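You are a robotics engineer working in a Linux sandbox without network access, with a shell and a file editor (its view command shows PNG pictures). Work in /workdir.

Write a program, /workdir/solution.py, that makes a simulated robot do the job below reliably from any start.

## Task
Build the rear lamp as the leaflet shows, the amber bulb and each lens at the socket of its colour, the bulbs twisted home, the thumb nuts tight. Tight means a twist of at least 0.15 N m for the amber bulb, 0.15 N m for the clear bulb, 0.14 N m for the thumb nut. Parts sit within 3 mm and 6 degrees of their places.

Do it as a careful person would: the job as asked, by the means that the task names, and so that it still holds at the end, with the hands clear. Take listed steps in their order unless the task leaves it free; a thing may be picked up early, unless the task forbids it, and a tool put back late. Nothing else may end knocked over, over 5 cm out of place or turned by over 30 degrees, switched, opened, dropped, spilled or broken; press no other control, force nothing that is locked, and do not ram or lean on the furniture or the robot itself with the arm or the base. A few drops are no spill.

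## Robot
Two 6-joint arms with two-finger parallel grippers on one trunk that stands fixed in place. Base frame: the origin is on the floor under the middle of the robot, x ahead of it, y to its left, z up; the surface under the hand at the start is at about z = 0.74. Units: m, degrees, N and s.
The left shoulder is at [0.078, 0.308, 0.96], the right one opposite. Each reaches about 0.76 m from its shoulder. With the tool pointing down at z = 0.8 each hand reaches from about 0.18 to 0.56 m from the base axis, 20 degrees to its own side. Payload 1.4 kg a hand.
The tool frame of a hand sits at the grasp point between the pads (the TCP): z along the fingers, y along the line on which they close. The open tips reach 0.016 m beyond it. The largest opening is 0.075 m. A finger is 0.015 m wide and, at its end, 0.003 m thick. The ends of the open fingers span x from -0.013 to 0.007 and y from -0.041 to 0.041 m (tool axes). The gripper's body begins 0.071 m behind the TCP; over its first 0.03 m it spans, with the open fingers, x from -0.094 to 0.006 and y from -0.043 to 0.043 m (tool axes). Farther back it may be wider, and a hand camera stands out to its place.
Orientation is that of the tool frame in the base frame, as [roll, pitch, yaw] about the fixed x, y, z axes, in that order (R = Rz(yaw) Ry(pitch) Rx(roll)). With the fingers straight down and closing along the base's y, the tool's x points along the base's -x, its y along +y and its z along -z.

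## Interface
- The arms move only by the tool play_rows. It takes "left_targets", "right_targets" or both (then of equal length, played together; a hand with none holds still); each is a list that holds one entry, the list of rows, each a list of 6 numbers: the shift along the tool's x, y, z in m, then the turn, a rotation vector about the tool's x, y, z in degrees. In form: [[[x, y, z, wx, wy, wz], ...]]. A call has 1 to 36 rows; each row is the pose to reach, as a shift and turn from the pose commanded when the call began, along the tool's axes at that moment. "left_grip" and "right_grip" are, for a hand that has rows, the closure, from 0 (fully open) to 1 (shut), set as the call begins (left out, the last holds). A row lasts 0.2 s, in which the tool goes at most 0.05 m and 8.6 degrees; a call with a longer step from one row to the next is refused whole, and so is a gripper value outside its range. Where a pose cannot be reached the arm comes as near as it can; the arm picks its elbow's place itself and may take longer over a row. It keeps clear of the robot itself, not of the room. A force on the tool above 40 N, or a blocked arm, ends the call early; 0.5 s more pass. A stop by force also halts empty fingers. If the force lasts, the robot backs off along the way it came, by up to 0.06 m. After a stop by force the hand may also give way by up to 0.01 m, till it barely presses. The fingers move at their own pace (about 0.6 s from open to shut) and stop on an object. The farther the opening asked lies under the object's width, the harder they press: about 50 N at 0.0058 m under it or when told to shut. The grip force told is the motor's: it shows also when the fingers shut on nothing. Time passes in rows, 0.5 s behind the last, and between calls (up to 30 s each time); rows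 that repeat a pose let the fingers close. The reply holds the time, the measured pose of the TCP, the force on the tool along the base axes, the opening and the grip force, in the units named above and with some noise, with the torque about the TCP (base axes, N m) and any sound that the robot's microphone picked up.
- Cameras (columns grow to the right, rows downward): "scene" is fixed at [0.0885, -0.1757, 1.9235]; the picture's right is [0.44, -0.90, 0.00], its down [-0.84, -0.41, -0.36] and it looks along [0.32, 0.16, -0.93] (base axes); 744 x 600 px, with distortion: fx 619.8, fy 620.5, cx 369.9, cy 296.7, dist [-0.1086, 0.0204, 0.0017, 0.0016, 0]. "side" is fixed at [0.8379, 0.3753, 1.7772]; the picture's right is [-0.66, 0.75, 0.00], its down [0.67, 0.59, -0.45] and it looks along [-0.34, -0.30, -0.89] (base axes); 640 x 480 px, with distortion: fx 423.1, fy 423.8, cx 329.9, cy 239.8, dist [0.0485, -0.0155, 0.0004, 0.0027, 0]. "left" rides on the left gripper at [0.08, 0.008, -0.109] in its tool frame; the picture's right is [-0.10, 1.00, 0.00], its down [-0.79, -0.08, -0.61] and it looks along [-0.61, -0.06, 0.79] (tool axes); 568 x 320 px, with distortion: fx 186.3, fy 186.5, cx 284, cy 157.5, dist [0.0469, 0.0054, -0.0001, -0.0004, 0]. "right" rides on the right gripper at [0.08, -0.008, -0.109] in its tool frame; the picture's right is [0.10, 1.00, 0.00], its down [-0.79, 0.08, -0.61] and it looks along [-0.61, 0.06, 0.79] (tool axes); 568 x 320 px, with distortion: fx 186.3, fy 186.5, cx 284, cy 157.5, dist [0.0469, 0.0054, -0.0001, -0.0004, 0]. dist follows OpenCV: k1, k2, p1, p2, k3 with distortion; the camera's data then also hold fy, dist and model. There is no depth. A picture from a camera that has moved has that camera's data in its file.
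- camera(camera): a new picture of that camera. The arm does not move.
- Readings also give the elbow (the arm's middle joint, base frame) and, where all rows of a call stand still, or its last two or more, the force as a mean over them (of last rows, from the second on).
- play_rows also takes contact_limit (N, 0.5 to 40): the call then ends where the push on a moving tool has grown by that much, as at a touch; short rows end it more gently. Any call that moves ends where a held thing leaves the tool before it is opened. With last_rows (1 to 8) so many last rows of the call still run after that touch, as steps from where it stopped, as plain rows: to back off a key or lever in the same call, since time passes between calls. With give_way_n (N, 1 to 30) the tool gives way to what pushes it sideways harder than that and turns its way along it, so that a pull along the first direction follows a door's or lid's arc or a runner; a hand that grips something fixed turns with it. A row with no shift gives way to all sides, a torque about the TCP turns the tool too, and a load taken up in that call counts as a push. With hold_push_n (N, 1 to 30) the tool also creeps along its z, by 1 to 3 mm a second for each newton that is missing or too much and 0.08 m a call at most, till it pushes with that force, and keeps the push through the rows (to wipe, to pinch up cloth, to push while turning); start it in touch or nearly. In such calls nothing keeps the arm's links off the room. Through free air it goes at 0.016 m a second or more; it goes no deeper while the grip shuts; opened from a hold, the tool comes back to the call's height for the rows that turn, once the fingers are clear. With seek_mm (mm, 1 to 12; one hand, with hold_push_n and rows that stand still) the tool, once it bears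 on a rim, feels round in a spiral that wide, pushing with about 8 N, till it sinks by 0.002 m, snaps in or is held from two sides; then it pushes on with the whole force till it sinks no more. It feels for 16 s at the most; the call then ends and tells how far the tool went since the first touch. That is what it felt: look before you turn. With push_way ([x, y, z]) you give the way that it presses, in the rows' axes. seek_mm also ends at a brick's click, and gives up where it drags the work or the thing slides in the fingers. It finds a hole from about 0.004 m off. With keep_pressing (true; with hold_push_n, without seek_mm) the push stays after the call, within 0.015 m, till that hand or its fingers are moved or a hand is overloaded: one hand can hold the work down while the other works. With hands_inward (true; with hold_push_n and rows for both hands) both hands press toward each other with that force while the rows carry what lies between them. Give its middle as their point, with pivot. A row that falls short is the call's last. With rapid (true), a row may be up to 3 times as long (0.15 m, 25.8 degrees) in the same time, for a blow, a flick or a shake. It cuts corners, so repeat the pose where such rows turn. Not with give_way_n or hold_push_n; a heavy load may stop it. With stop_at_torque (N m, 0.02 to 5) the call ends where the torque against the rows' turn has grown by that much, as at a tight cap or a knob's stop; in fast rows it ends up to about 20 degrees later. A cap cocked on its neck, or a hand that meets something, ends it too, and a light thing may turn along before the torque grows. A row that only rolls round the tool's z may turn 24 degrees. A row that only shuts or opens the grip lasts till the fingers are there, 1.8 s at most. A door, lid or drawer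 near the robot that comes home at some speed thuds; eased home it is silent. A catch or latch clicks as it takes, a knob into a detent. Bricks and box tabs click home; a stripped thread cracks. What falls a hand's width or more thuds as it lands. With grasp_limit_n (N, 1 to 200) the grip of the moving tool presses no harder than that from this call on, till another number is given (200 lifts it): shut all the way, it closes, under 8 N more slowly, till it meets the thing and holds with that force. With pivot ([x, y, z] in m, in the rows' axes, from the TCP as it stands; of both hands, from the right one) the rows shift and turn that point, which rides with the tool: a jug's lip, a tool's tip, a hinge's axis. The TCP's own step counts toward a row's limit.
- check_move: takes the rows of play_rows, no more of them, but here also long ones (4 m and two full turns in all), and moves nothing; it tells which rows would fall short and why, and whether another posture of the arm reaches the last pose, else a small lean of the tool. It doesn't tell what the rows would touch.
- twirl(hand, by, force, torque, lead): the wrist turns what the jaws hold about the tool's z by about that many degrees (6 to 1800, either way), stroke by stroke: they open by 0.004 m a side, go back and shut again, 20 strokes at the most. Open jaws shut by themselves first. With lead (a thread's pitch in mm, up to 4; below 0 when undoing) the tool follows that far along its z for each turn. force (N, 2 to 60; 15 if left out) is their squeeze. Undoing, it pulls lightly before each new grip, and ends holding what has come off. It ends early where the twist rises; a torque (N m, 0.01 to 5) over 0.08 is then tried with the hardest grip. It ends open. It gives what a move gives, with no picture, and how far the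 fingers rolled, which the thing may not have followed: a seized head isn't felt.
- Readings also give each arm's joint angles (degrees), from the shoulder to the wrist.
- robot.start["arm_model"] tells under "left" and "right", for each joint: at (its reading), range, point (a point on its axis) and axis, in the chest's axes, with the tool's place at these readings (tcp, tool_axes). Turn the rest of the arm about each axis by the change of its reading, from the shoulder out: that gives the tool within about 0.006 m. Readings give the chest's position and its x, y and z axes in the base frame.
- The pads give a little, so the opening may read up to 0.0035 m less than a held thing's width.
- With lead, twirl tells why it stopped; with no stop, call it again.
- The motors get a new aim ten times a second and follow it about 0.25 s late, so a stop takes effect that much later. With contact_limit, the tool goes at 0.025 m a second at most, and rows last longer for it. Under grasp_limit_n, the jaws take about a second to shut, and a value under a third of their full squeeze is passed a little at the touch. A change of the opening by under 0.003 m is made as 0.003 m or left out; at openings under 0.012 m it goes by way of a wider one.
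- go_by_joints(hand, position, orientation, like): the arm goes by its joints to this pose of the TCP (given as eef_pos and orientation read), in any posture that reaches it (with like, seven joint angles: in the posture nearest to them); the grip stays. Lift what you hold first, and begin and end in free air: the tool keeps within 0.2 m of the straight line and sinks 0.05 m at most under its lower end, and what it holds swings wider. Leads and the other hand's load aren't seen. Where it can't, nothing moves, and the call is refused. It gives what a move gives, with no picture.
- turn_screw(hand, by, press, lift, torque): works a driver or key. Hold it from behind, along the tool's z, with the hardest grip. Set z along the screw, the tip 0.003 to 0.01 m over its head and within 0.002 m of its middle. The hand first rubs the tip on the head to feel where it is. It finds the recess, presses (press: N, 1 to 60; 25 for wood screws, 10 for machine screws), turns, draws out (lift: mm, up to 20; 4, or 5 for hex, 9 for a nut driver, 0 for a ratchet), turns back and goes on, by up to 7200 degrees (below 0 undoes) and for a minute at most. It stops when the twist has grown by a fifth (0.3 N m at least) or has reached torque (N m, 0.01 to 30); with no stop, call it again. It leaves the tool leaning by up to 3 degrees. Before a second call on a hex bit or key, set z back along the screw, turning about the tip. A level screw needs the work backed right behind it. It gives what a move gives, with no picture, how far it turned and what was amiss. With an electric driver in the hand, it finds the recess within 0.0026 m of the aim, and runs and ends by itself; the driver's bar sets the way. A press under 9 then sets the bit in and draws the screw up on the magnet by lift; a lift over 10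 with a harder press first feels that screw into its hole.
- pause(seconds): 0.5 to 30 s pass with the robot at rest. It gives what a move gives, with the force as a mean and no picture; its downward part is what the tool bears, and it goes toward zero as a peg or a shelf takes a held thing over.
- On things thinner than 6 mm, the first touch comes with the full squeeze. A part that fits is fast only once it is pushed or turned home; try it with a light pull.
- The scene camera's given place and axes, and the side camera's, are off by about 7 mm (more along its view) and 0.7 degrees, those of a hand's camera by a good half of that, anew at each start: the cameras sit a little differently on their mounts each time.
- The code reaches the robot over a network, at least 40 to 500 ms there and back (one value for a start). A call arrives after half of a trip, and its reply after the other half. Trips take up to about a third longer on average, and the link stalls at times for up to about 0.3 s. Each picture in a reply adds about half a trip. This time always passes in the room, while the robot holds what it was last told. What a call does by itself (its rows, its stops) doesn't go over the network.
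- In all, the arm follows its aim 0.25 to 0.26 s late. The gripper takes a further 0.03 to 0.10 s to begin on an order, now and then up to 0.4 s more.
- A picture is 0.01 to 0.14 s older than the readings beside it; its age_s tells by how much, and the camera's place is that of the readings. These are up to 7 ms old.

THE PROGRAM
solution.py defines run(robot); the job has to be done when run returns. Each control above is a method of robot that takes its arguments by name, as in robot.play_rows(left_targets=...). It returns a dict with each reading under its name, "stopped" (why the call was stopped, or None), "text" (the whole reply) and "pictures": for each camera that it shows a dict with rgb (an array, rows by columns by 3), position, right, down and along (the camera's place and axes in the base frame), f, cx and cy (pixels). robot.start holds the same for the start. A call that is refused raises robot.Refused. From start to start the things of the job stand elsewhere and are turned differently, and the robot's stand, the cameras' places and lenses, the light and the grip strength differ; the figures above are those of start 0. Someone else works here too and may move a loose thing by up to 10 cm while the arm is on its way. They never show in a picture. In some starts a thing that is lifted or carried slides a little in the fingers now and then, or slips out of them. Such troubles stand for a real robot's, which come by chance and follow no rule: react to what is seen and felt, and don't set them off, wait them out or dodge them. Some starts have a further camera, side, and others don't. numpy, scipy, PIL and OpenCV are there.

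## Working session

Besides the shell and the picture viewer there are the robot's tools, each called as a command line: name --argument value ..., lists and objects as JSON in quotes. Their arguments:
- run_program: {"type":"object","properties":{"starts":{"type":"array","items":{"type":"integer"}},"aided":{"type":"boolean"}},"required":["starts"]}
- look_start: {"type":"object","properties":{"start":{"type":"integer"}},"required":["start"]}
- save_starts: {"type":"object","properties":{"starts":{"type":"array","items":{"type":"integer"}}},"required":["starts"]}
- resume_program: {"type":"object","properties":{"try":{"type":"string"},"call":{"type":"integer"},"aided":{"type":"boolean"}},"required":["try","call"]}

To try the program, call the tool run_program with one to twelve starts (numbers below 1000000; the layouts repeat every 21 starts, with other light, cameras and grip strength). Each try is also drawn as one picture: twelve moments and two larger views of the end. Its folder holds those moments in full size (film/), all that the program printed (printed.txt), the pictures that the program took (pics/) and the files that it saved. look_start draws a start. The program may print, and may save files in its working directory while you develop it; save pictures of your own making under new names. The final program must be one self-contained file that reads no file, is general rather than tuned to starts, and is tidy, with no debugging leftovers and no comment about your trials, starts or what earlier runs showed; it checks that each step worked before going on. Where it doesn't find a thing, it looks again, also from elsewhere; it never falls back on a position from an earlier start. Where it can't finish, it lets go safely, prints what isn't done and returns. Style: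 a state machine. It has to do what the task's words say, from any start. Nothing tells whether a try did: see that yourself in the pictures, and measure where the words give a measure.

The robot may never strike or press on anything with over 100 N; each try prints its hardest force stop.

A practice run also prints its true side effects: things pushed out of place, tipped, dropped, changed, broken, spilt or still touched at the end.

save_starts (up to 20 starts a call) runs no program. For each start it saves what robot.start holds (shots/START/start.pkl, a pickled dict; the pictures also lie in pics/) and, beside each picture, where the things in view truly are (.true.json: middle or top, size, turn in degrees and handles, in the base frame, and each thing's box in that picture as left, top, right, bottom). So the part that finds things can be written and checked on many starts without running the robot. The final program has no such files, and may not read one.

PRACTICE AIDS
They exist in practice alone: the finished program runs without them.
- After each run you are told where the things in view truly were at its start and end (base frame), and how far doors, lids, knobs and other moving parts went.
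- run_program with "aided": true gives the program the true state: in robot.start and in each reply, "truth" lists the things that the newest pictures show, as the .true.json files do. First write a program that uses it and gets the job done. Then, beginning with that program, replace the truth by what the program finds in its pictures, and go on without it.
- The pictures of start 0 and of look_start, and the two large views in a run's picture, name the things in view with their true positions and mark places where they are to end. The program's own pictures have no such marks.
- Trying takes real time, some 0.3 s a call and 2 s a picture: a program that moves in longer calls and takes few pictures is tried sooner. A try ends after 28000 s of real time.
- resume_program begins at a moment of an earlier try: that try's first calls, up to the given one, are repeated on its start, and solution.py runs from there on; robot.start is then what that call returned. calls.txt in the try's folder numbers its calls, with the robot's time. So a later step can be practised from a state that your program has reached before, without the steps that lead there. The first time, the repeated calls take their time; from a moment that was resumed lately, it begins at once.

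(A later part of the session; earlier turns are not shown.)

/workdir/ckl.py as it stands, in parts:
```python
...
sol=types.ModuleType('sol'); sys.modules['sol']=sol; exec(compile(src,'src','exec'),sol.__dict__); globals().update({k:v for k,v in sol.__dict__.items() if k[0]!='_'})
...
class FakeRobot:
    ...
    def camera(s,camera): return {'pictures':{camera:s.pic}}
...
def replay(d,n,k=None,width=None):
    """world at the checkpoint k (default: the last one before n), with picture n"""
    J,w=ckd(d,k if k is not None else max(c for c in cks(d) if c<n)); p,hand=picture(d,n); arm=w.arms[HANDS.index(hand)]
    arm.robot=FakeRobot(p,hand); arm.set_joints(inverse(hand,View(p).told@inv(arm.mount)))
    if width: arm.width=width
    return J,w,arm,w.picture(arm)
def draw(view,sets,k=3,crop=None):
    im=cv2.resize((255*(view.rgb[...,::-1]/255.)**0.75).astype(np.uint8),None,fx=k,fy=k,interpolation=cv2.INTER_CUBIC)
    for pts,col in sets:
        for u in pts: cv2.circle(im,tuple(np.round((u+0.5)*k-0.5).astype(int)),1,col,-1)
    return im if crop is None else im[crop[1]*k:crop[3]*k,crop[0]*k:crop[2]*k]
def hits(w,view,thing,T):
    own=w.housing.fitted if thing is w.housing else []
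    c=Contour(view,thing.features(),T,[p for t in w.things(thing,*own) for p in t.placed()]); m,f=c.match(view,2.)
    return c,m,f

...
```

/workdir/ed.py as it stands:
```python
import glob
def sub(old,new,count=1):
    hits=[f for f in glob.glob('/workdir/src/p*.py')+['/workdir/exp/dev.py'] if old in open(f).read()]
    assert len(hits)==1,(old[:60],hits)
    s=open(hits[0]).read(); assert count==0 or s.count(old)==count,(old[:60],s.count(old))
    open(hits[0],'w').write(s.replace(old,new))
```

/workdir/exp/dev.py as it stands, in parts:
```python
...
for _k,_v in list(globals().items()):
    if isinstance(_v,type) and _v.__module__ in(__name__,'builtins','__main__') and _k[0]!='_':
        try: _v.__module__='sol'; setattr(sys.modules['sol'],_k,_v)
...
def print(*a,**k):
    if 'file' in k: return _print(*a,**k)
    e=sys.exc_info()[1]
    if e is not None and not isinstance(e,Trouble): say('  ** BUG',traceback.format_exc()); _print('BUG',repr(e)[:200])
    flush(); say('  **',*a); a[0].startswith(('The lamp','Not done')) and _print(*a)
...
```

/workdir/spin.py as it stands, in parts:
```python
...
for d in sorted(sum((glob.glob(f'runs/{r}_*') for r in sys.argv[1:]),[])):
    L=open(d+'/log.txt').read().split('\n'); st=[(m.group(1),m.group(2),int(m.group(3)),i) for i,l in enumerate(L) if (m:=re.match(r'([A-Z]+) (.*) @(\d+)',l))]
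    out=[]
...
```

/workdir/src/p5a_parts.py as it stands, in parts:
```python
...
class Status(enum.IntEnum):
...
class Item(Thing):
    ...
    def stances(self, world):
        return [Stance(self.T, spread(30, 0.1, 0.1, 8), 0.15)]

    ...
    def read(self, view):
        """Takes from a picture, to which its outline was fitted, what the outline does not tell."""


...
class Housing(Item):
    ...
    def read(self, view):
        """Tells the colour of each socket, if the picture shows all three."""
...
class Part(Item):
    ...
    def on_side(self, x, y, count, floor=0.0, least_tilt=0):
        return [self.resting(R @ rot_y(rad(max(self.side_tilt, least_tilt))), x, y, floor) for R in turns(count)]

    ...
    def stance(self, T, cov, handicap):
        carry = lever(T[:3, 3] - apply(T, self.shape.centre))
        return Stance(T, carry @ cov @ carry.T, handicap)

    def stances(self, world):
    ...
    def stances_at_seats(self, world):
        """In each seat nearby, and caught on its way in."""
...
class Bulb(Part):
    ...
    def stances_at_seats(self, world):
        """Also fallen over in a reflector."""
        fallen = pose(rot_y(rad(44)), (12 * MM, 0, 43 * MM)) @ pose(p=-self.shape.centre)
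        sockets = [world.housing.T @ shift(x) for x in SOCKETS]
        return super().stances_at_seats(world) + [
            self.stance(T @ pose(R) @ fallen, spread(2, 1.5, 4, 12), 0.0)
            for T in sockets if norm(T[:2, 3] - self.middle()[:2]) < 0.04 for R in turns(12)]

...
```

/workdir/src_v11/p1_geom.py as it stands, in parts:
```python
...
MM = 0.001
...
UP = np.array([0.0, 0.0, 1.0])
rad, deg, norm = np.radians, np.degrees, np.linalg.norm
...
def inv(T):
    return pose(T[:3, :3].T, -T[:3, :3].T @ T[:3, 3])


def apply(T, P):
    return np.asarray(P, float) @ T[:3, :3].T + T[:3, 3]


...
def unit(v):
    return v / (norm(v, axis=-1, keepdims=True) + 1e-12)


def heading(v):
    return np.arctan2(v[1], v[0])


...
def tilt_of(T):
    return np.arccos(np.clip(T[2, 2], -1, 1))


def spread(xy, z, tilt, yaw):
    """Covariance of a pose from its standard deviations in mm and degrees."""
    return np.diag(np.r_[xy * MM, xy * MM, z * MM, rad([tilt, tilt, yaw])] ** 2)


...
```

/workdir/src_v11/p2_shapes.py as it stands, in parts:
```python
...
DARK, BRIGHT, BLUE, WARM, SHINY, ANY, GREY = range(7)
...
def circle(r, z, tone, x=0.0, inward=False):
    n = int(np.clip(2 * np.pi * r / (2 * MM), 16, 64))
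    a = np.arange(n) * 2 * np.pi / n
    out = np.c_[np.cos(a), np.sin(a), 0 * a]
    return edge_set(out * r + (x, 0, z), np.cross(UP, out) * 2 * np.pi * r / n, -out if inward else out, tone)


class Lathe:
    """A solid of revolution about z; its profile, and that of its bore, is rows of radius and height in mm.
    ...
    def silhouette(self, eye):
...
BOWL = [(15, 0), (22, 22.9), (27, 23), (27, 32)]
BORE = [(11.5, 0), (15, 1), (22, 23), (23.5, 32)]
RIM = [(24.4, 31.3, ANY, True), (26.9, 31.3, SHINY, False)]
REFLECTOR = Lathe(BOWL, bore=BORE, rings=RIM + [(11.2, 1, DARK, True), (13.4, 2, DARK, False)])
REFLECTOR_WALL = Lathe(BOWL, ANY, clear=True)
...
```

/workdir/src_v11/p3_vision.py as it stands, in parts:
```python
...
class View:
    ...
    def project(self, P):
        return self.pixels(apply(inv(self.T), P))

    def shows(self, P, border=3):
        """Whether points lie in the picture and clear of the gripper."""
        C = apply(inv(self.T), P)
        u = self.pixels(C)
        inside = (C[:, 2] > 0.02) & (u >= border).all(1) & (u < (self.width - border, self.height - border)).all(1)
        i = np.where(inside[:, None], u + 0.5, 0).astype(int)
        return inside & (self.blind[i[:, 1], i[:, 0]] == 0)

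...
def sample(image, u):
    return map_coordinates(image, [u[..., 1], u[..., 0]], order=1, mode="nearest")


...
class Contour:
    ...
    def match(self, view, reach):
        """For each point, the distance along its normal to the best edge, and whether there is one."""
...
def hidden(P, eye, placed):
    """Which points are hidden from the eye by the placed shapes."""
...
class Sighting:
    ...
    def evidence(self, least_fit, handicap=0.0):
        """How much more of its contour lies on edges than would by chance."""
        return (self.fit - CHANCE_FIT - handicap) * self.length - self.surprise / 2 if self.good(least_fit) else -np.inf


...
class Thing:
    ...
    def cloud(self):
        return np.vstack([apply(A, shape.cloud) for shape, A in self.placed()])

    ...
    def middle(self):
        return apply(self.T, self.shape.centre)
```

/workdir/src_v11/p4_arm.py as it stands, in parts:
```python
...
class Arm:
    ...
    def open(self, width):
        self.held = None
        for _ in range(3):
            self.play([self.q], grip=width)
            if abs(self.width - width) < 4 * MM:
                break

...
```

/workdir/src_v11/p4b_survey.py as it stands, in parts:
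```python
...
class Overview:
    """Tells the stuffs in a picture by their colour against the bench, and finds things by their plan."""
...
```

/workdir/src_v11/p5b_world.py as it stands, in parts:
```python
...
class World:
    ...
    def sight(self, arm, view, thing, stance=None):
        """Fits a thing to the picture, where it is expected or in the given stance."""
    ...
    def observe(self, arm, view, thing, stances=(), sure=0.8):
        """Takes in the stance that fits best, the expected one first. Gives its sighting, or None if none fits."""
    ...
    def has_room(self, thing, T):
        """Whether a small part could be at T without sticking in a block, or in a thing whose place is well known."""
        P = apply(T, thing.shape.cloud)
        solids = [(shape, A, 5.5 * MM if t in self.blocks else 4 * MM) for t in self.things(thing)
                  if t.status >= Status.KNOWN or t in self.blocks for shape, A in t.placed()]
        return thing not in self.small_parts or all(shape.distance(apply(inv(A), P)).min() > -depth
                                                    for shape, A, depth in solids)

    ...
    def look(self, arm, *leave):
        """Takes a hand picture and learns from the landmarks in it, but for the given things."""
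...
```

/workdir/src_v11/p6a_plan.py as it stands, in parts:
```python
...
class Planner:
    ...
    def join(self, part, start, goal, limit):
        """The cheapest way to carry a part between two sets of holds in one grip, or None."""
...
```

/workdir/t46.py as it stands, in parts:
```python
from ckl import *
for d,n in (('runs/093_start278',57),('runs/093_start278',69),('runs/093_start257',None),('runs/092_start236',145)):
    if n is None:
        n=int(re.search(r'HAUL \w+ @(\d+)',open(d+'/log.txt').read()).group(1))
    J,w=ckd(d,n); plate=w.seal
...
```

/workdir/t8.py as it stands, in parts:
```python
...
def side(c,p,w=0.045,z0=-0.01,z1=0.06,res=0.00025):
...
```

```bash
cd /workdir && sed -n 140,147p src/p2_shapes.py; cat > t47.py <<'EOF'
from ckl import *
d='runs/093_start278'; tiles=[]
for n in (193,195,197,205,207,209,254,256,258,323,325,327,342,346,348,350,387,389):
    J,w,arm,view=replay(d,n,None,0.075)
    r=[t for t in w.reflectors if t.status<Status.SEATED][0]
    off=np.array([.007,.002,0]); c=np.array([.602,.129,.761])+off
    res=[]
    for T in r.on_side(c[0],c[1],24):
        s=w.sight(arm,view,r,r.stance(T,spread(3,1,2,8),0.05)); res.append((s.evidence(0.3,0.05),s))
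    res.sort(key=lambda e:-e[0]); o=[]
    for e,s in res[:2]:
        o.append(f"ev{e:.0f} {s.fit:.2f}/{s.length:.0f} su{s.surprise:.0f} {(apply(s.T,r.shape.centre)-c)*1e3} ax{deg(heading(s.T[:3,2])):.0f} t{deg(tilt_of(s.T)):.0f} room{int(w.has_room(r,s.T))}")
    print(n,' | '.join(o))
    s=res[0][1]; cc,m,f=hits(w,view,r,s.T); ok=f&(np.abs(m)<cc.tolerance)
    u=view.project(c[None])[0].astype(int); u=np.clip(u,(50,40),(518,280))
    tiles.append(draw(view,[(cc.at[ok],(0,255,0)),(cc.at[~ok],(0,0,255))],4,(u[0]-45,u[1]-36,u[0]+45,u[1]+36)))
cv2.imwrite('v/m.jpg',np.vstack([np.hstack(tiles[i:i+3]) for i in range(0,12,3)]))
EOF
python3 t47.py
```

```text
               rings=[(11.1, 26.5, BRIGHT, False), (7.5, 26.5, BRIGHT, True)])
STUD = Lathe([(3, 33), (3, 47.5), (2, 49)], BRIGHT)
GLAND = Slab(16, 14, 2, 20)
BOWL = [(15, 0), (22, 22.9), (27, 23), (27, 32)]
BORE = [(11.5, 0), (15, 1), (22, 23), (23.5, 32)]
RIM = [(24.4, 31.3, ANY, True), (26.9, 31.3, SHINY, False)]
REFLECTOR = Lathe(BOWL, bore=BORE, rings=RIM + [(11.2, 1, DARK, True), (13.4, 2, DARK, False)])
REFLECTOR_WALL = Lathe(BOWL, ANY, clear=True)
193 ev-4 0.45/109 su19 [ 1.7 11.4 -1.1] ax-49 t58 room1 | ev-7 0.43/110 su20 [ 1.2 11.3 -1. ] ax-51 t58 room1
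195 ev4 0.47/140 su12 [8.1 6.6 0.5] ax87 t61 room1 | ev1 0.46/79 su7 [-3.3 -1.  -1.1] ax59 t67 room1
197 ev8 0.61/66 su12 [-2.3 10.6 -0.8] ax-44 t64 room1 | ev6 0.61/66 su15 [-2.3 10.6 -0.7] ax-44 t64 room1
205 ev0 0.44/151 su12 [ 7.6 17.6 -0.8] ax-38 t56 room1 | ev-1 0.43/157 su10 [ 5.1 18.8 -0. ] ax-37 t60 room1
207 ev8 0.46/156 su3 [16.4 12.4  0.2] ax85 t65 room1 | ev-6 0.36/63 su7 [11.9 17.   0.4] ax-85 t62 room1
209 ev-3 0.47/66 su15 [ 3.2 18.   0.1] ax-43 t63 room1 | ev-3 0.39/133 su4 [21.4 16.7 -0.5] ax110 t62 room1
254 ev8 0.50/111 su6 [ 6.1 15.8 -1.7] ax-42 t60 room1 | ev7 0.50/111 su10 [ 6.1 15.9 -1.7] ax-43 t60 room1
256 ev18 0.55/135 su5 [ 4.1 17.9 -0.7] ax-43 t62 room1 | ev17 0.55/133 su7 [ 3.7 17.8 -0.4] ax-46 t61 room1
258 ev20 0.76/64 su7 [ 2.4 17.3 -0.9] ax-43 t64 room1 | ev15 0.76/64 su15 [ 2.4 17.3 -0.9] ax-43 t64 room1
323 ev-8 0.40/144 su16 [ 3.9 15.4 -1.8] ax-47 t60 room1 | ev-9 0.38/170 su10 [ 0.5 11.9 -1.3] ax69 t65 room1
325 ev2 0.44/165 su10 [ 1.6 13.  -0.8] ax99 t64 room1 | ev-1 0.43/164 su10 [ 2.1 13.5 -0.7] ax95 t63 room1
327 ev-5 0.46/71 su18 [-1.6  7.6 -0.5] ax-58 t56 room1 | ev-5 0.39/88 su9 [ 6.3 10.4  0.1] ax-65 t61 room1
342 ev5 0.49/104 su10 [ 8.5 17.8 -2.1] ax-37 t59 room1 | ev5 0.45/142 su4 [-12.2  10.5  -1.4] ax46 t64 room1
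346 ev4 0.47/87 su3 [ 0.3  4.9 -0.2] ax80 t61 room1 | ev-6 0.42/70 su15 [-5.2  6.1 -1.7] ax-56 t58 room1
348 ev-6 0.38/169 su5 [ 3.8  2.1 -1.8] ax79 t67 room1 | ev-7 0.39/80 su11 [ 5.   5.9 -1.5] ax-138 t69 room1
350 ev15 0.54/151 su13 [4.8 6.9 1.7] ax88 t61 room1 | ev9 0.52/111 su10 [-6.1  3.9 -2.8] ax66 t64 room1
387 ev-2 0.43/86 su9 [9.6 5.7 0.9] ax79 t63 room1 | ev-2 0.47/70 su14 [-0.6 15.2  0.5] ax-47 t62 room1
389 ev-0 0.45/150 su15 [ 2.9 16.9 -0.6] ax-43 t62 room1 | ev-5 0.39/173 su7 [ 0.2  9.6 -1. ] ax68 t65 room1
```

View /workdir/v/m.jpg

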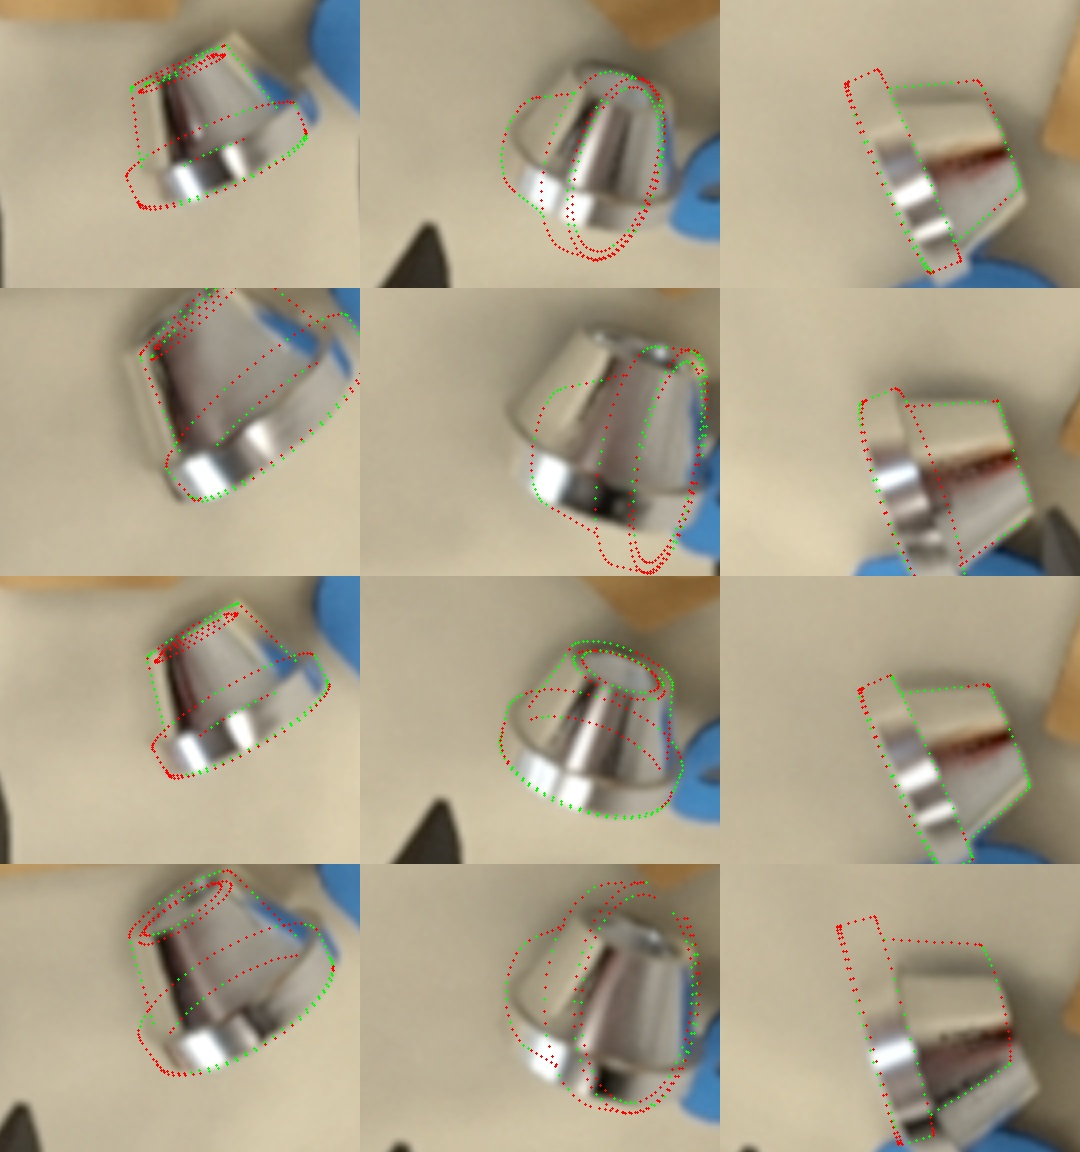

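```bash
cd /workdir && grep -n "bore=" src/p*.py | cut -c1-140; cat > t48.py <<'EOF'
from ckl import *
old=Lathe.edges
def new(self, eye):
    E = np.vstack(self.rings + (self.silhouette(eye) if self.tone is not None else []) + [np.zeros((0, 10))])
    if self.bore is not None:
        top, mouth = self.bore[:, -1]
        depth = top - E[:, 2:3]
        through = E[:, :2] + (eye[:2] - E[:, :2]) * depth / np.maximum(eye[2] - E[:, 2:3], MM)
        near = ((eye[:2] - E[:, :2]) * E[:, :2]).sum(1) > 0
        E = E[np.where(depth[:, 0] < 2 * MM, near | (eye[2] > top), (eye[2] < 0) | (norm(through, axis=1) < mouth))]
    return E[E[:, 2] >= self.seen_from]
def new2(self,eye):
    E=new(self,eye)
    if self.bore is not None and len(self.rings)==4 and eye[2]<.023:
        C=circle(27*MM,23*MM,ANY); C=C[((eye[:2] - C[:, :2]) * C[:, :2]).sum(1) > 0]; C[:,6:9]=-UP
        E=np.vstack([E,C])
    return E
if __name__=='__main__':
  d='runs/093_start278'; tiles=[]
  for n in (193,195,197,205,207,209,254,256,258,323,325,327,342,346,348,350,387,389):
    J,w,arm,view=replay(d,n,None,0.075)
    r=[t for t in w.reflectors if t.status<Status.SEATED][0]
    c=np.array([.612,.149,.761]); o=[]
    for f in (old,new,new2):
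        Lathe.edges=f; res=[]
        for T in r.on_side(c[0]+.004,c[1]-.004,12):
            s=w.sight(arm,view,r,r.stance(T,spread(7,1,3,12),0.05)); res.append((s.evidence(0.3,0.05),s))
        e,s=max(res,key=lambda e:e[0])
        o.append(f"ev{e:3.0f} {s.fit:.2f}/{s.length:3.0f} d{norm(apply(s.T,r.shape.centre)-c)*1e3:2.0f} ax{deg(heading(s.T[:3,2])):4.0f}")
    print(n,' | '.join(o))
    cc,m,f=hits(w,view,r,s.T); ok=f&(np.abs(m)<cc.tolerance)
    u=view.project(c[None])[0].astype(int); u=np.clip(u,(50,40),(518,280))
    tiles.append(draw(view,[(cc.at[ok],(0,255,0)),(cc.at[~ok],(0,0,255))],4,(u[0]-45,u[1]-36,u[0]+45,u[1]+36)))
  cv2.imwrite('v/m.jpg',np.vstack([np.hstack(tiles[i:i+3]) for i in range(0,12,3)]))
EOF
python3 t48.py
```

```text
src/p2_shapes.py:24:    def __init__(self, profile, tone=None, rings=(), bore=None, seen_from=0, clear=False):
src/p2_shapes.py:139:SOCKET = Lathe([(11, 0), (11, 26.5)], bore=[(7.7, 0), (7.7, 26.5)],
src/p2_shapes.py:146:REFLECTOR = Lathe(BOWL, bore=BORE, rings=RIM + [(11.2, 1, DARK, True), (13.4, 2, DARK, False)])
src/p2_shapes.py:158:FITTED = {REFLECTOR: Lathe(BOWL, bore=BORE, rings=[(24.4, 31.3, BRIGHT, True), (27, 31.3, SHINY, False)])}
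193 ev  9 0.50/110 d 4 ax -44 | ev  6 0.48/ 99 d 4 ax -43 | ev 13 0.52/130 d 4 ax -38
195 ev 10 0.49/131 d 2 ax -45 | ev 13 0.54/111 d 2 ax -44 | ev 31 0.64/138 d 2 ax -44
197 ev 20 0.73/ 64 d 4 ax -43 | ev 12 0.61/ 61 d 5 ax -42 | ev 18 0.62/ 87 d 3 ax -43
205 ev  7 0.48/177 d 8 ax -42 | ev 14 0.54/150 d 8 ax -44 | ev 20 0.54/183 d 8 ax -44
207 ev -5 0.38/128 d38 ax   6 | ev -7 0.37/126 d39 ax   5 | ev  9 0.46/161 d 1 ax -47
209 ev -2 0.37/ 65 d15 ax  83 | ev-12 0.32/102 d43 ax  12 | ev 13 0.56/ 91 d 2 ax -45
254 ev  7 0.47/111 d 7 ax -38 | ev  6 0.47/100 d 4 ax -43 | ev 13 0.51/131 d 3 ax -44
256 ev  4 0.44/145 d10 ax  90 | ev 24 0.62/114 d 1 ax -44 | ev 39 0.68/140 d 1 ax -44
258 ev 12 0.64/ 59 d14 ax -40 | ev 22 0.77/ 63 d 1 ax -43 | ev 19 0.63/ 86 d 6 ax -42
323 ev  0 0.41/148 d 4 ax -32 | ev 12 0.51/125 d 1 ax -43 | ev  7 0.45/156 d 4 ax -33
325 ev  8 0.45/165 d 5 ax  94 | ev  8 0.45/165 d 5 ax  94 | ev 22 0.55/157 d 2 ax -45
327 ev  4 0.51/ 62 d17 ax  77 | ev  6 0.56/ 61 d21 ax  77 | ev -2 0.40/ 83 d19 ax -66
342 ev  7 0.48/103 d 4 ax -41 | ev  7 0.49/ 97 d 5 ax -43 | ev  8 0.48/122 d 4 ax -43
346 ev  7 0.48/114 d 3 ax -44 | ev  4 0.45/110 d 4 ax -44 | ev  0 0.42/139 d 4 ax -46
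348 ev  8 0.46/136 d 1 ax -32 | ev 10 0.49/115 d 2 ax -32 | ev 18 0.53/142 d 2 ax -45
350 ev 23 0.56/151 d12 ax  88 | ev 23 0.56/151 d12 ax  88 | ev 23 0.56/151 d12 ax  88
387 ev  6 0.54/ 62 d17 ax  76 | ev  5 0.49/ 69 d 4 ax -44 | ev 15 0.58/ 95 d 3 ax -45
389 ev  6 0.45/146 d 3 ax -41 | ev  9 0.48/126 d 2 ax -42 | ev 21 0.54/159 d 1 ax -44
```

View /workdir/v/m.jpg

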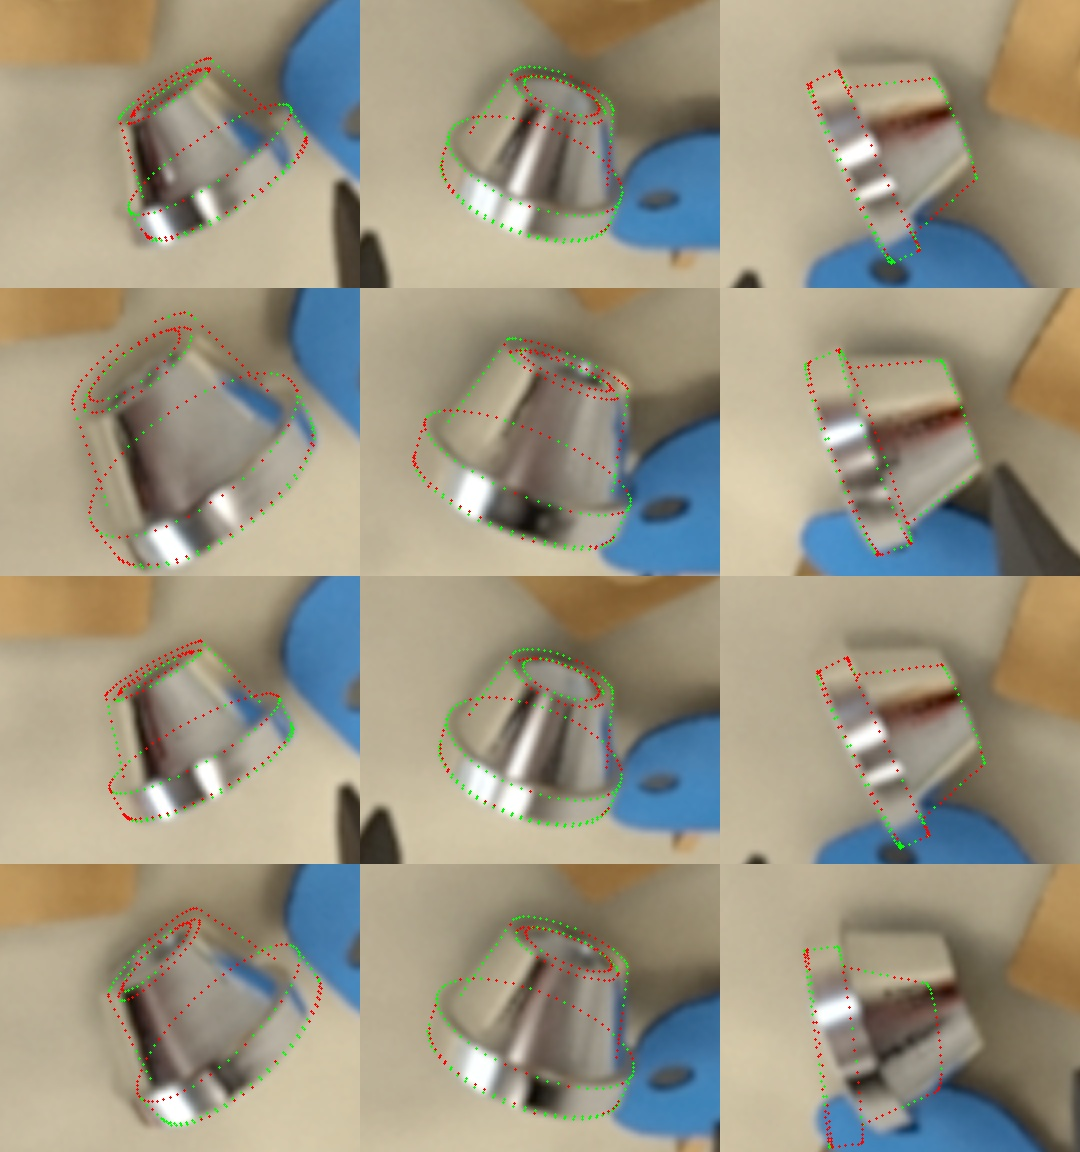

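```bash
cd /workdir && cat > t49.py <<'EOF'
from ckl import *
from t48 import old,new2
SOLID=Lathe(sol.BOWL,ANY)
def mk(rings,keepwall=True):
    R=[circle(r*MM,z*MM,t,inward=i) for r,z,t,i in rings]
    def f(self,eye):
        if self in (REFLECTOR,REFLECTOR_WALL) and eye[2]<.032:
            E=np.vstack(R) if self is REFLECTOR else old(self,eye)
            return E[~hidden(E[:,:3],eye,[(SOLID,np.eye(4))])]
        return old(self,eye)
    return f
A=mk([(27,31.6,ANY,False),(27,23,ANY,False),(11.3,0,ANY,True)])
B=mk([(27,31.6,ANY,False),(27,23,ANY,False),(15,0,ANY,False)])
C=mk([(27,31.6,ANY,False),(27,23,ANY,False)])
D=mk([(27,31.6,ANY,False),(27,23,ANY,False),(15,0,ANY,False),(11.3,0,ANY,True)])
if __name__=='__main__':
  d='runs/093_start278'; tiles=[]
  for n in (193,195,197,205,207,209,254,256,258,323,325,327,342,346,348,350,387,389):
    J,w,arm,view=replay(d,n,None,0.075)
    r=[t for t in w.reflectors if t.status<Status.SEATED][0]
    c=np.array([.612,.149,.761]); o=[]
    for f in (new2,A,C,D,B):
        Lathe.edges=f; res=[]
        for T in r.on_side(c[0]+.004,c[1]-.004,12):
            s=w.sight(arm,view,r,r.stance(T,spread(7,1,3,12),0.05)); res.append((s.evidence(0.3,0.05),s))
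        e,s=max(res,key=lambda e:e[0])
        o.append(f"ev{e:3.0f} {s.fit:.2f}/{s.length:3.0f} d{norm(apply(s.T,r.shape.centre)-c)*1e3:2.0f} ax{deg(heading(s.T[:3,2])):4.0f}")
    print(n,' | '.join(o))
    cc,m,f=hits(w,view,r,s.T); ok=f&(np.abs(m)<cc.tolerance)
    u=view.project(c[None])[0].astype(int); u=np.clip(u,(50,40),(518,280))
    tiles.append(draw(view,[(cc.at[ok],(0,255,0)),(cc.at[~ok],(0,0,255))],4,(u[0]-45,u[1]-36,u[0]+45,u[1]+36)))
  cv2.imwrite('v/m.jpg',np.vstack([np.hstack(tiles[i:i+3]) for i in range(0,12,3)]))
EOF
python3 t49.py
```

```text
193 ev 13 0.52/130 d 4 ax -38 | ev 23 0.65/102 d 6 ax -35 | ev 12 0.55/ 89 d 4 ax -40 | ev 33 0.68/129 d 6 ax -36 | ev 28 0.69/109 d 4 ax -42
195 ev 31 0.64/138 d 2 ax -44 | ev 41 0.78/116 d 3 ax -44 | ev 44 0.88/ 95 d 2 ax -44 | ev 44 0.72/147 d 2 ax -44 | ev 53 0.85/123 d 2 ax -44
197 ev 18 0.62/ 87 d 3 ax -43 | ev 33 0.76/ 97 d 4 ax -46 | ev 25 0.71/ 87 d 4 ax -43 | ev 15 0.66/ 64 d 4 ax -46 | ev 33 0.75/101 d 3 ax -43
205 ev 20 0.54/183 d 8 ax -44 | ev 44 0.74/137 d 3 ax -43 | ev 25 0.63/113 d 3 ax -37 | ev 43 0.66/173 d 4 ax -37 | ev 30 0.62/148 d 3 ax -38
207 ev  9 0.46/161 d 1 ax -47 | ev 47 0.76/133 d 1 ax -46 | ev 39 0.76/109 d 2 ax -44 | ev 11 0.49/131 d 9 ax  55 | ev 34 0.67/137 d 2 ax -48
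209 ev 13 0.56/ 91 d 2 ax -45 | ev 35 0.78/ 98 d 1 ax -46 | ev 30 0.75/ 90 d 2 ax -46 | ev 45 0.82/112 d 1 ax -46 | ev 39 0.79/104 d 1 ax -46
254 ev 13 0.51/131 d 3 ax -44 | ev 25 0.68/103 d 6 ax -38 | ev 19 0.63/ 87 d 6 ax -38 | ev 36 0.69/130 d 6 ax -38 | ev 27 0.67/110 d 6 ax -37
256 ev 39 0.68/140 d 1 ax -44 | ev 46 0.81/117 d 3 ax -45 | ev 46 0.88/ 98 d 1 ax -44 | ev 47 0.73/145 d 3 ax -46 | ev 57 0.85/128 d 0 ax -44
258 ev 19 0.63/ 86 d 6 ax -42 | ev 33 0.76/ 96 d 1 ax -45 | ev 18 0.66/ 76 d14 ax -44 | ev 38 0.77/106 d 3 ax -43 | ev 36 0.77/100 d 2 ax -43
323 ev  7 0.45/156 d 4 ax -33 | ev 36 0.70/127 d 2 ax -43 | ev 31 0.71/105 d 2 ax -45 | ev 28 0.60/160 d 5 ax -35 | ev 41 0.70/140 d 2 ax -44
325 ev 22 0.55/157 d 2 ax -45 | ev 47 0.78/129 d 2 ax -45 | ev 48 0.86/107 d 2 ax -44 | ev 49 0.71/163 d 2 ax -45 | ev 56 0.81/141 d 2 ax -44
327 ev -2 0.40/ 83 d19 ax -66 | ev 46 0.81/116 d 1 ax -46 | ev 37 0.81/ 95 d 1 ax -46 | ev 61 0.83/146 d 1 ax -45 | ev 48 0.80/124 d 1 ax -45
342 ev  8 0.48/122 d 4 ax -43 | ev 28 0.70/102 d 5 ax -36 | ev 24 0.69/ 85 d 3 ax -39 | ev 38 0.72/128 d 3 ax -40 | ev 32 0.71/109 d 4 ax -42
346 ev  0 0.42/139 d 4 ax -46 | ev 39 0.76/115 d 3 ax -46 | ev 32 0.76/ 95 d 5 ax -44 | ev 52 0.77/144 d 3 ax -46 | ev 41 0.75/122 d 3 ax -46
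348 ev 18 0.53/142 d 2 ax -45 | ev 38 0.74/116 d 3 ax -45 | ev 16 0.58/ 98 d 4 ax -35 | ev 41 0.69/146 d 2 ax -44 | ev 29 0.65/128 d 3 ax -35
350 ev 23 0.56/151 d12 ax  88 | ev 38 0.74/120 d 3 ax -46 | ev 42 0.84/101 d 4 ax -44 | ev 47 0.72/154 d 4 ax -45 | ev 51 0.80/132 d 4 ax -44
387 ev 15 0.58/ 95 d 3 ax -45 | ev 38 0.79/105 d 4 ax -47 | ev 33 0.77/ 95 d 4 ax -46 | ev 62 0.84/146 d 3 ax -45 | ev 43 0.80/113 d 4 ax -46
389 ev 21 0.54/159 d 1 ax -44 | ev 42 0.74/130 d 2 ax -43 | ev 37 0.76/107 d 1 ax -45 | ev 52 0.73/162 d 2 ax -42 | ev 41 0.72/136 d 3 ax -42
```

View /workdir/v/m.jpg

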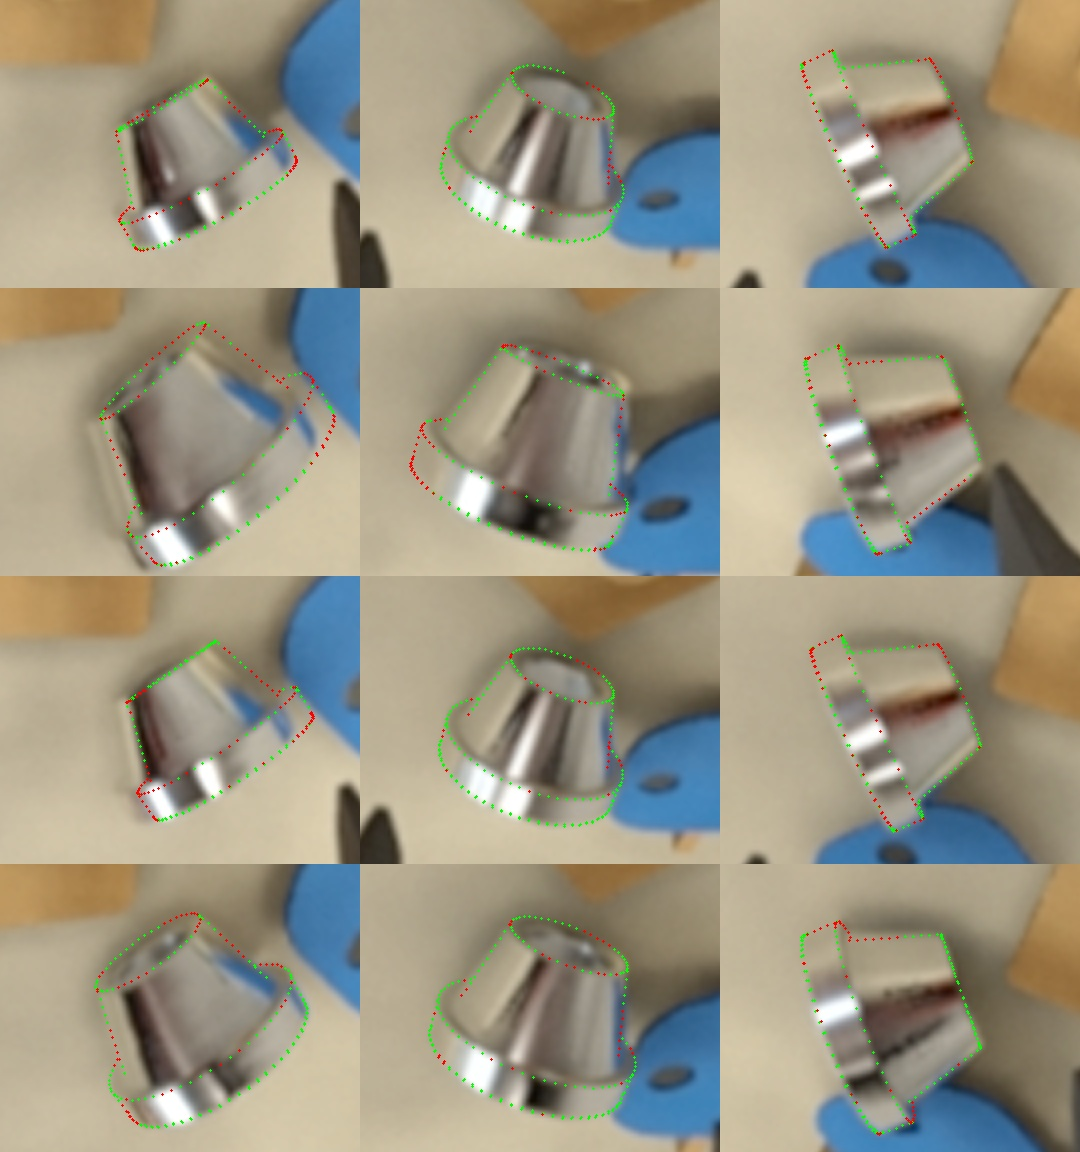

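```bash
cd /workdir && cat > e_4.py <<'EOF'
from ed import sub
sub('''class Slab:
''','''class Bowl(Lathe):
    """A thin open shell. Seen from behind, it shows other rings, and hides its own far side."""

    def __init__(self, profile, tone=None, behind=(), **more):
        super().__init__(profile, tone, **more)
        self.back = Lathe(profile, tone, behind)

    def edges(self, eye):
        if eye[2] > self.z[-1]:
            return super().edges(eye)
        E = self.back.edges(eye)
        return E[~hidden(E[:, :3], eye, [(self.back, np.eye(4))])]


class Slab:
''')
sub('''REFLECTOR = Lathe(BOWL, bore=BORE, rings=RIM + [(11.2, 1, DARK, True), (13.4, 2, DARK, False)])
REFLECTOR_WALL = Lathe(BOWL, ANY, clear=True)
''','''REFLECTOR = Bowl(BOWL, bore=BORE, rings=RIM + [(11.2, 1, DARK, True), (13.4, 2, DARK, False)],
                 behind=[(27, 31.6, ANY, False), (27, 23, ANY, False), (15, 0, ANY, False)])
REFLECTOR_WALL = Bowl(BOWL, ANY, clear=True)
''')
EOF
python3 e_4.py; cat > reg1.py <<'EOF'
from ckl import *
import multiprocessing as mp
new=Bowl.edges; old=Lathe.edges
def cases():
    for d in sorted(glob.glob('runs/09[23]_*')+glob.glob('runs/087_*')+glob.glob('runs/084_*')):
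        L=open(d+'/log.txt').read().split('\n'); k=None
        for i,l in enumerate(L):
            m=re.match(r'([A-Z]+) (.*) @(\d+)',l)
            if m: st,k,first=m.group(1),int(m.group(3)),True; item=m.group(2); continue
            m=re.match(r'  L(\d+) ',l)
            if m and st=='INSPECT' and item=='reflector':
                r=re.findall(r'refl(\??) \S*?e\[(-?\d+),(-?\d+),(-?\d+)\](?:t(\d+)/(\d+))?',l)
                if len(r)==1 and (first or all('refl?' in x for x in L[j:i])): yield d,k,int(m.group(1)),r[0]
                if first: j=i
                first=False
def one(c):
    d,k,n,(q,ex,ey,ez,tt,tb)=c; out=[]
    for f in (old,new):
        Bowl.edges=f
        try: J,w,arm,view=replay(d,n,k,0.075)
        except Exception as e: return None
        r=J.item; p0=r.middle()
        view=w.look(arm); s=w.observe(arm,view,r,r.stances(w)+r.stances_at_seats(w),0.9)
        if s is None: out.append(None if f is new or q else 'x'); 
        if f is old: ref=(p0 if q else r.middle())-np.array([ex,ey,ez],float)*MM
        if s is not None:
            view.T=arm.camera(arm.errors); body=0.8*r.cloud()+0.2*r.middle(); sh=view.shows(body)
            metal=sample(Overview(view).stuffs['metal'],view.project(body))@sh/max(sh.sum(),1)
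            out.append(dict(err=norm(r.middle()-ref)*1e3,fit=s.fit,length=s.length,ev=s.evidence(.4,.05),tilt=deg(tilt_of(r.T)),metal=metal,mouth=unit(apply(inv(r.T),view.T[:3,3])-(0,0,.032))[2]))
    return d,n,int(tt or 0),out
if __name__=='__main__':
    C=list(cases()); print(len(C))
    with mp.Pool(2) as p: R=[r for r in p.map(one,C,4) if r]
    pickle.dump(R,open('reg1.pkl','wb'))
EOF
export OMP_NUM_THREADS=1 OPENBLAS_NUM_THREADS=1; time python3 reg1.py; grep -n "def upgrade" -A8 exp/dev.py | head -3
```

```text
250
Still running in the background as job /tmp/bash_jobs.1000/1c3d569282d1 (pid 19656).
```

```bash
cd /workdir; ls; ls /tmp/bash_jobs.1000/1c3d569282d1; cat /tmp/bash_jobs.1000/1c3d569282d1/rc; tail -5 /tmp/bash_jobs.1000/1c3d569282d1/stdout; cat reg1.py
```

```text
__pycache__
a1.py
a2.py
b1.pkl
b1.py
b2.pkl
b2.py
b3.py
b4.py
b5.pkl
b5.py
b6.pkl
b6.py
b6v.py
b7.py
bias.py
build.py
ck
ckl.py
ctx.sh
d1.py
e1.pkl
e1.py
e2.py
e3.py
e4.py
e5.py
e6.py
e_1.py
e_2.py
e_3.py
e_4.py
ed.py
ed1.py
exp
f1.py
fw.py
geo.py
k0.py
kin.py
last.sh
lg.py
lib.py
looks.py
mc.py
ml.py
ml2.py
mont.py
mp.py
o1.txt
o2.txt
off.py
pics
pr.py
pr2.py
probe2.pkl
q1.py
q2.py
q3.py
q4.py
r1.py
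r2.py
r3.py
r4.py
reg1.py
runs
s1.py
shots
snaps.py
solution.py
solution_v10.py
spin.py
src
src_v1
src_v10
src_v11
src_v2
src_v3
src_v4
src_v5
src_v6
src_v7
src_v8
src_v9
start0
t1.py
t10.py
t11.py
t12.py
t13.py
t14.py
t15.py
t16.py
t17.py
t18.pkl
t18.py
t19.py
t2.pkl
t2.py
t20.py
t21.py
t22.py
t23.py
t24.py
t25.py
t26.py
t27.py
t28.py
t29.py
t3.pkl
t3.py
t30.py
t31.py
t32.py
t33.py
t34.py
t35.py
t36.py
t37.py
t38.py
t39.py
t4.pkl
t4.py
t40.py
t41.py
t42.py
t43.py
t44.py
t45.py
t46.py
t47.py
t48.py
t49.py
t5.py
t6.py
t7.py
t8.py
t9.py
tab.py
tidy.py
tr.sh
v
vis.py
woodset.py
pid
stderr
stdout
waiter
250
from ckl import *
import multiprocessing as mp
new=Bowl.edges; old=Lathe.edges
def cases():
    for d in sorted(glob.glob('runs/09[23]_*')+glob.glob('runs/087_*')+glob.glob('runs/084_*')):
        L=open(d+'/log.txt').read().split('\n'); k=None
        for i,l in enumerate(L):
            m=re.match(r'([A-Z]+) (.*) @(\d+)',l)
            if m: st,k,first=m.group(1),int(m.group(3)),True; item=m.group(2); continue
            m=re.match(r'  L(\d+) ',l)
            if m and st=='INSPECT' and item=='reflector':
                r=re.findall(r'refl(\??) \S*?e\[(-?\d+),(-?\d+),(-?\d+)\](?:t(\d+)/(\d+))?',l)
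                if len(r)==1 and (first or all('refl?' in x for x in L[j:i])): yield d,k,int(m.group(1)),r[0]
                if first: j=i
                first=False
def one(c):
    d,k,n,(q,ex,ey,ez,tt,tb)=c; out=[]
    for f in (old,new):
        Bowl.edges=f
        try: J,w,arm,view=replay(d,n,k,0.075)
        except Exception as e: return None
        r=J.item; p0=r.middle()
        view=w.look(arm); s=w.observe(arm,view,r,r.stances(w)+r.stances_at_seats(w),0.9)
        if s is None: out.append(None if f is new or q else 'x'); 
        if f is old: ref=(p0 if q else r.middle())-np.array([ex,ey,ez],float)*MM
        if s is not None:
            view.T=arm.camera(arm.errors); body=0.8*r.cloud()+0.2*r.middle(); sh=view.shows(body)
            metal=sample(Overview(view).stuffs['metal'],view.project(body))@sh/max(sh.sum(),1)
            out.append(dict(err=norm(r.middle()-ref)*1e3,fit=s.fit,length=s.length,ev=s.evidence(.4,.05),tilt=deg(tilt_of(r.T)),metal=metal,mouth=unit(apply(inv(r.T),view.T[:3,3])-(0,0,.032))[2]))
    return d,n,int(tt or 0),out
if __name__=='__main__':
    C=list(cases()); print(len(C))
    with mp.Pool(2) as p: R=[r for r in p.map(one,C,4) if r]
    pickle.dump(R,open('reg1.pkl','wb'))cat: /tmp/bash_jobs.1000/1c3d569282d1/rc: No such file or directory
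```

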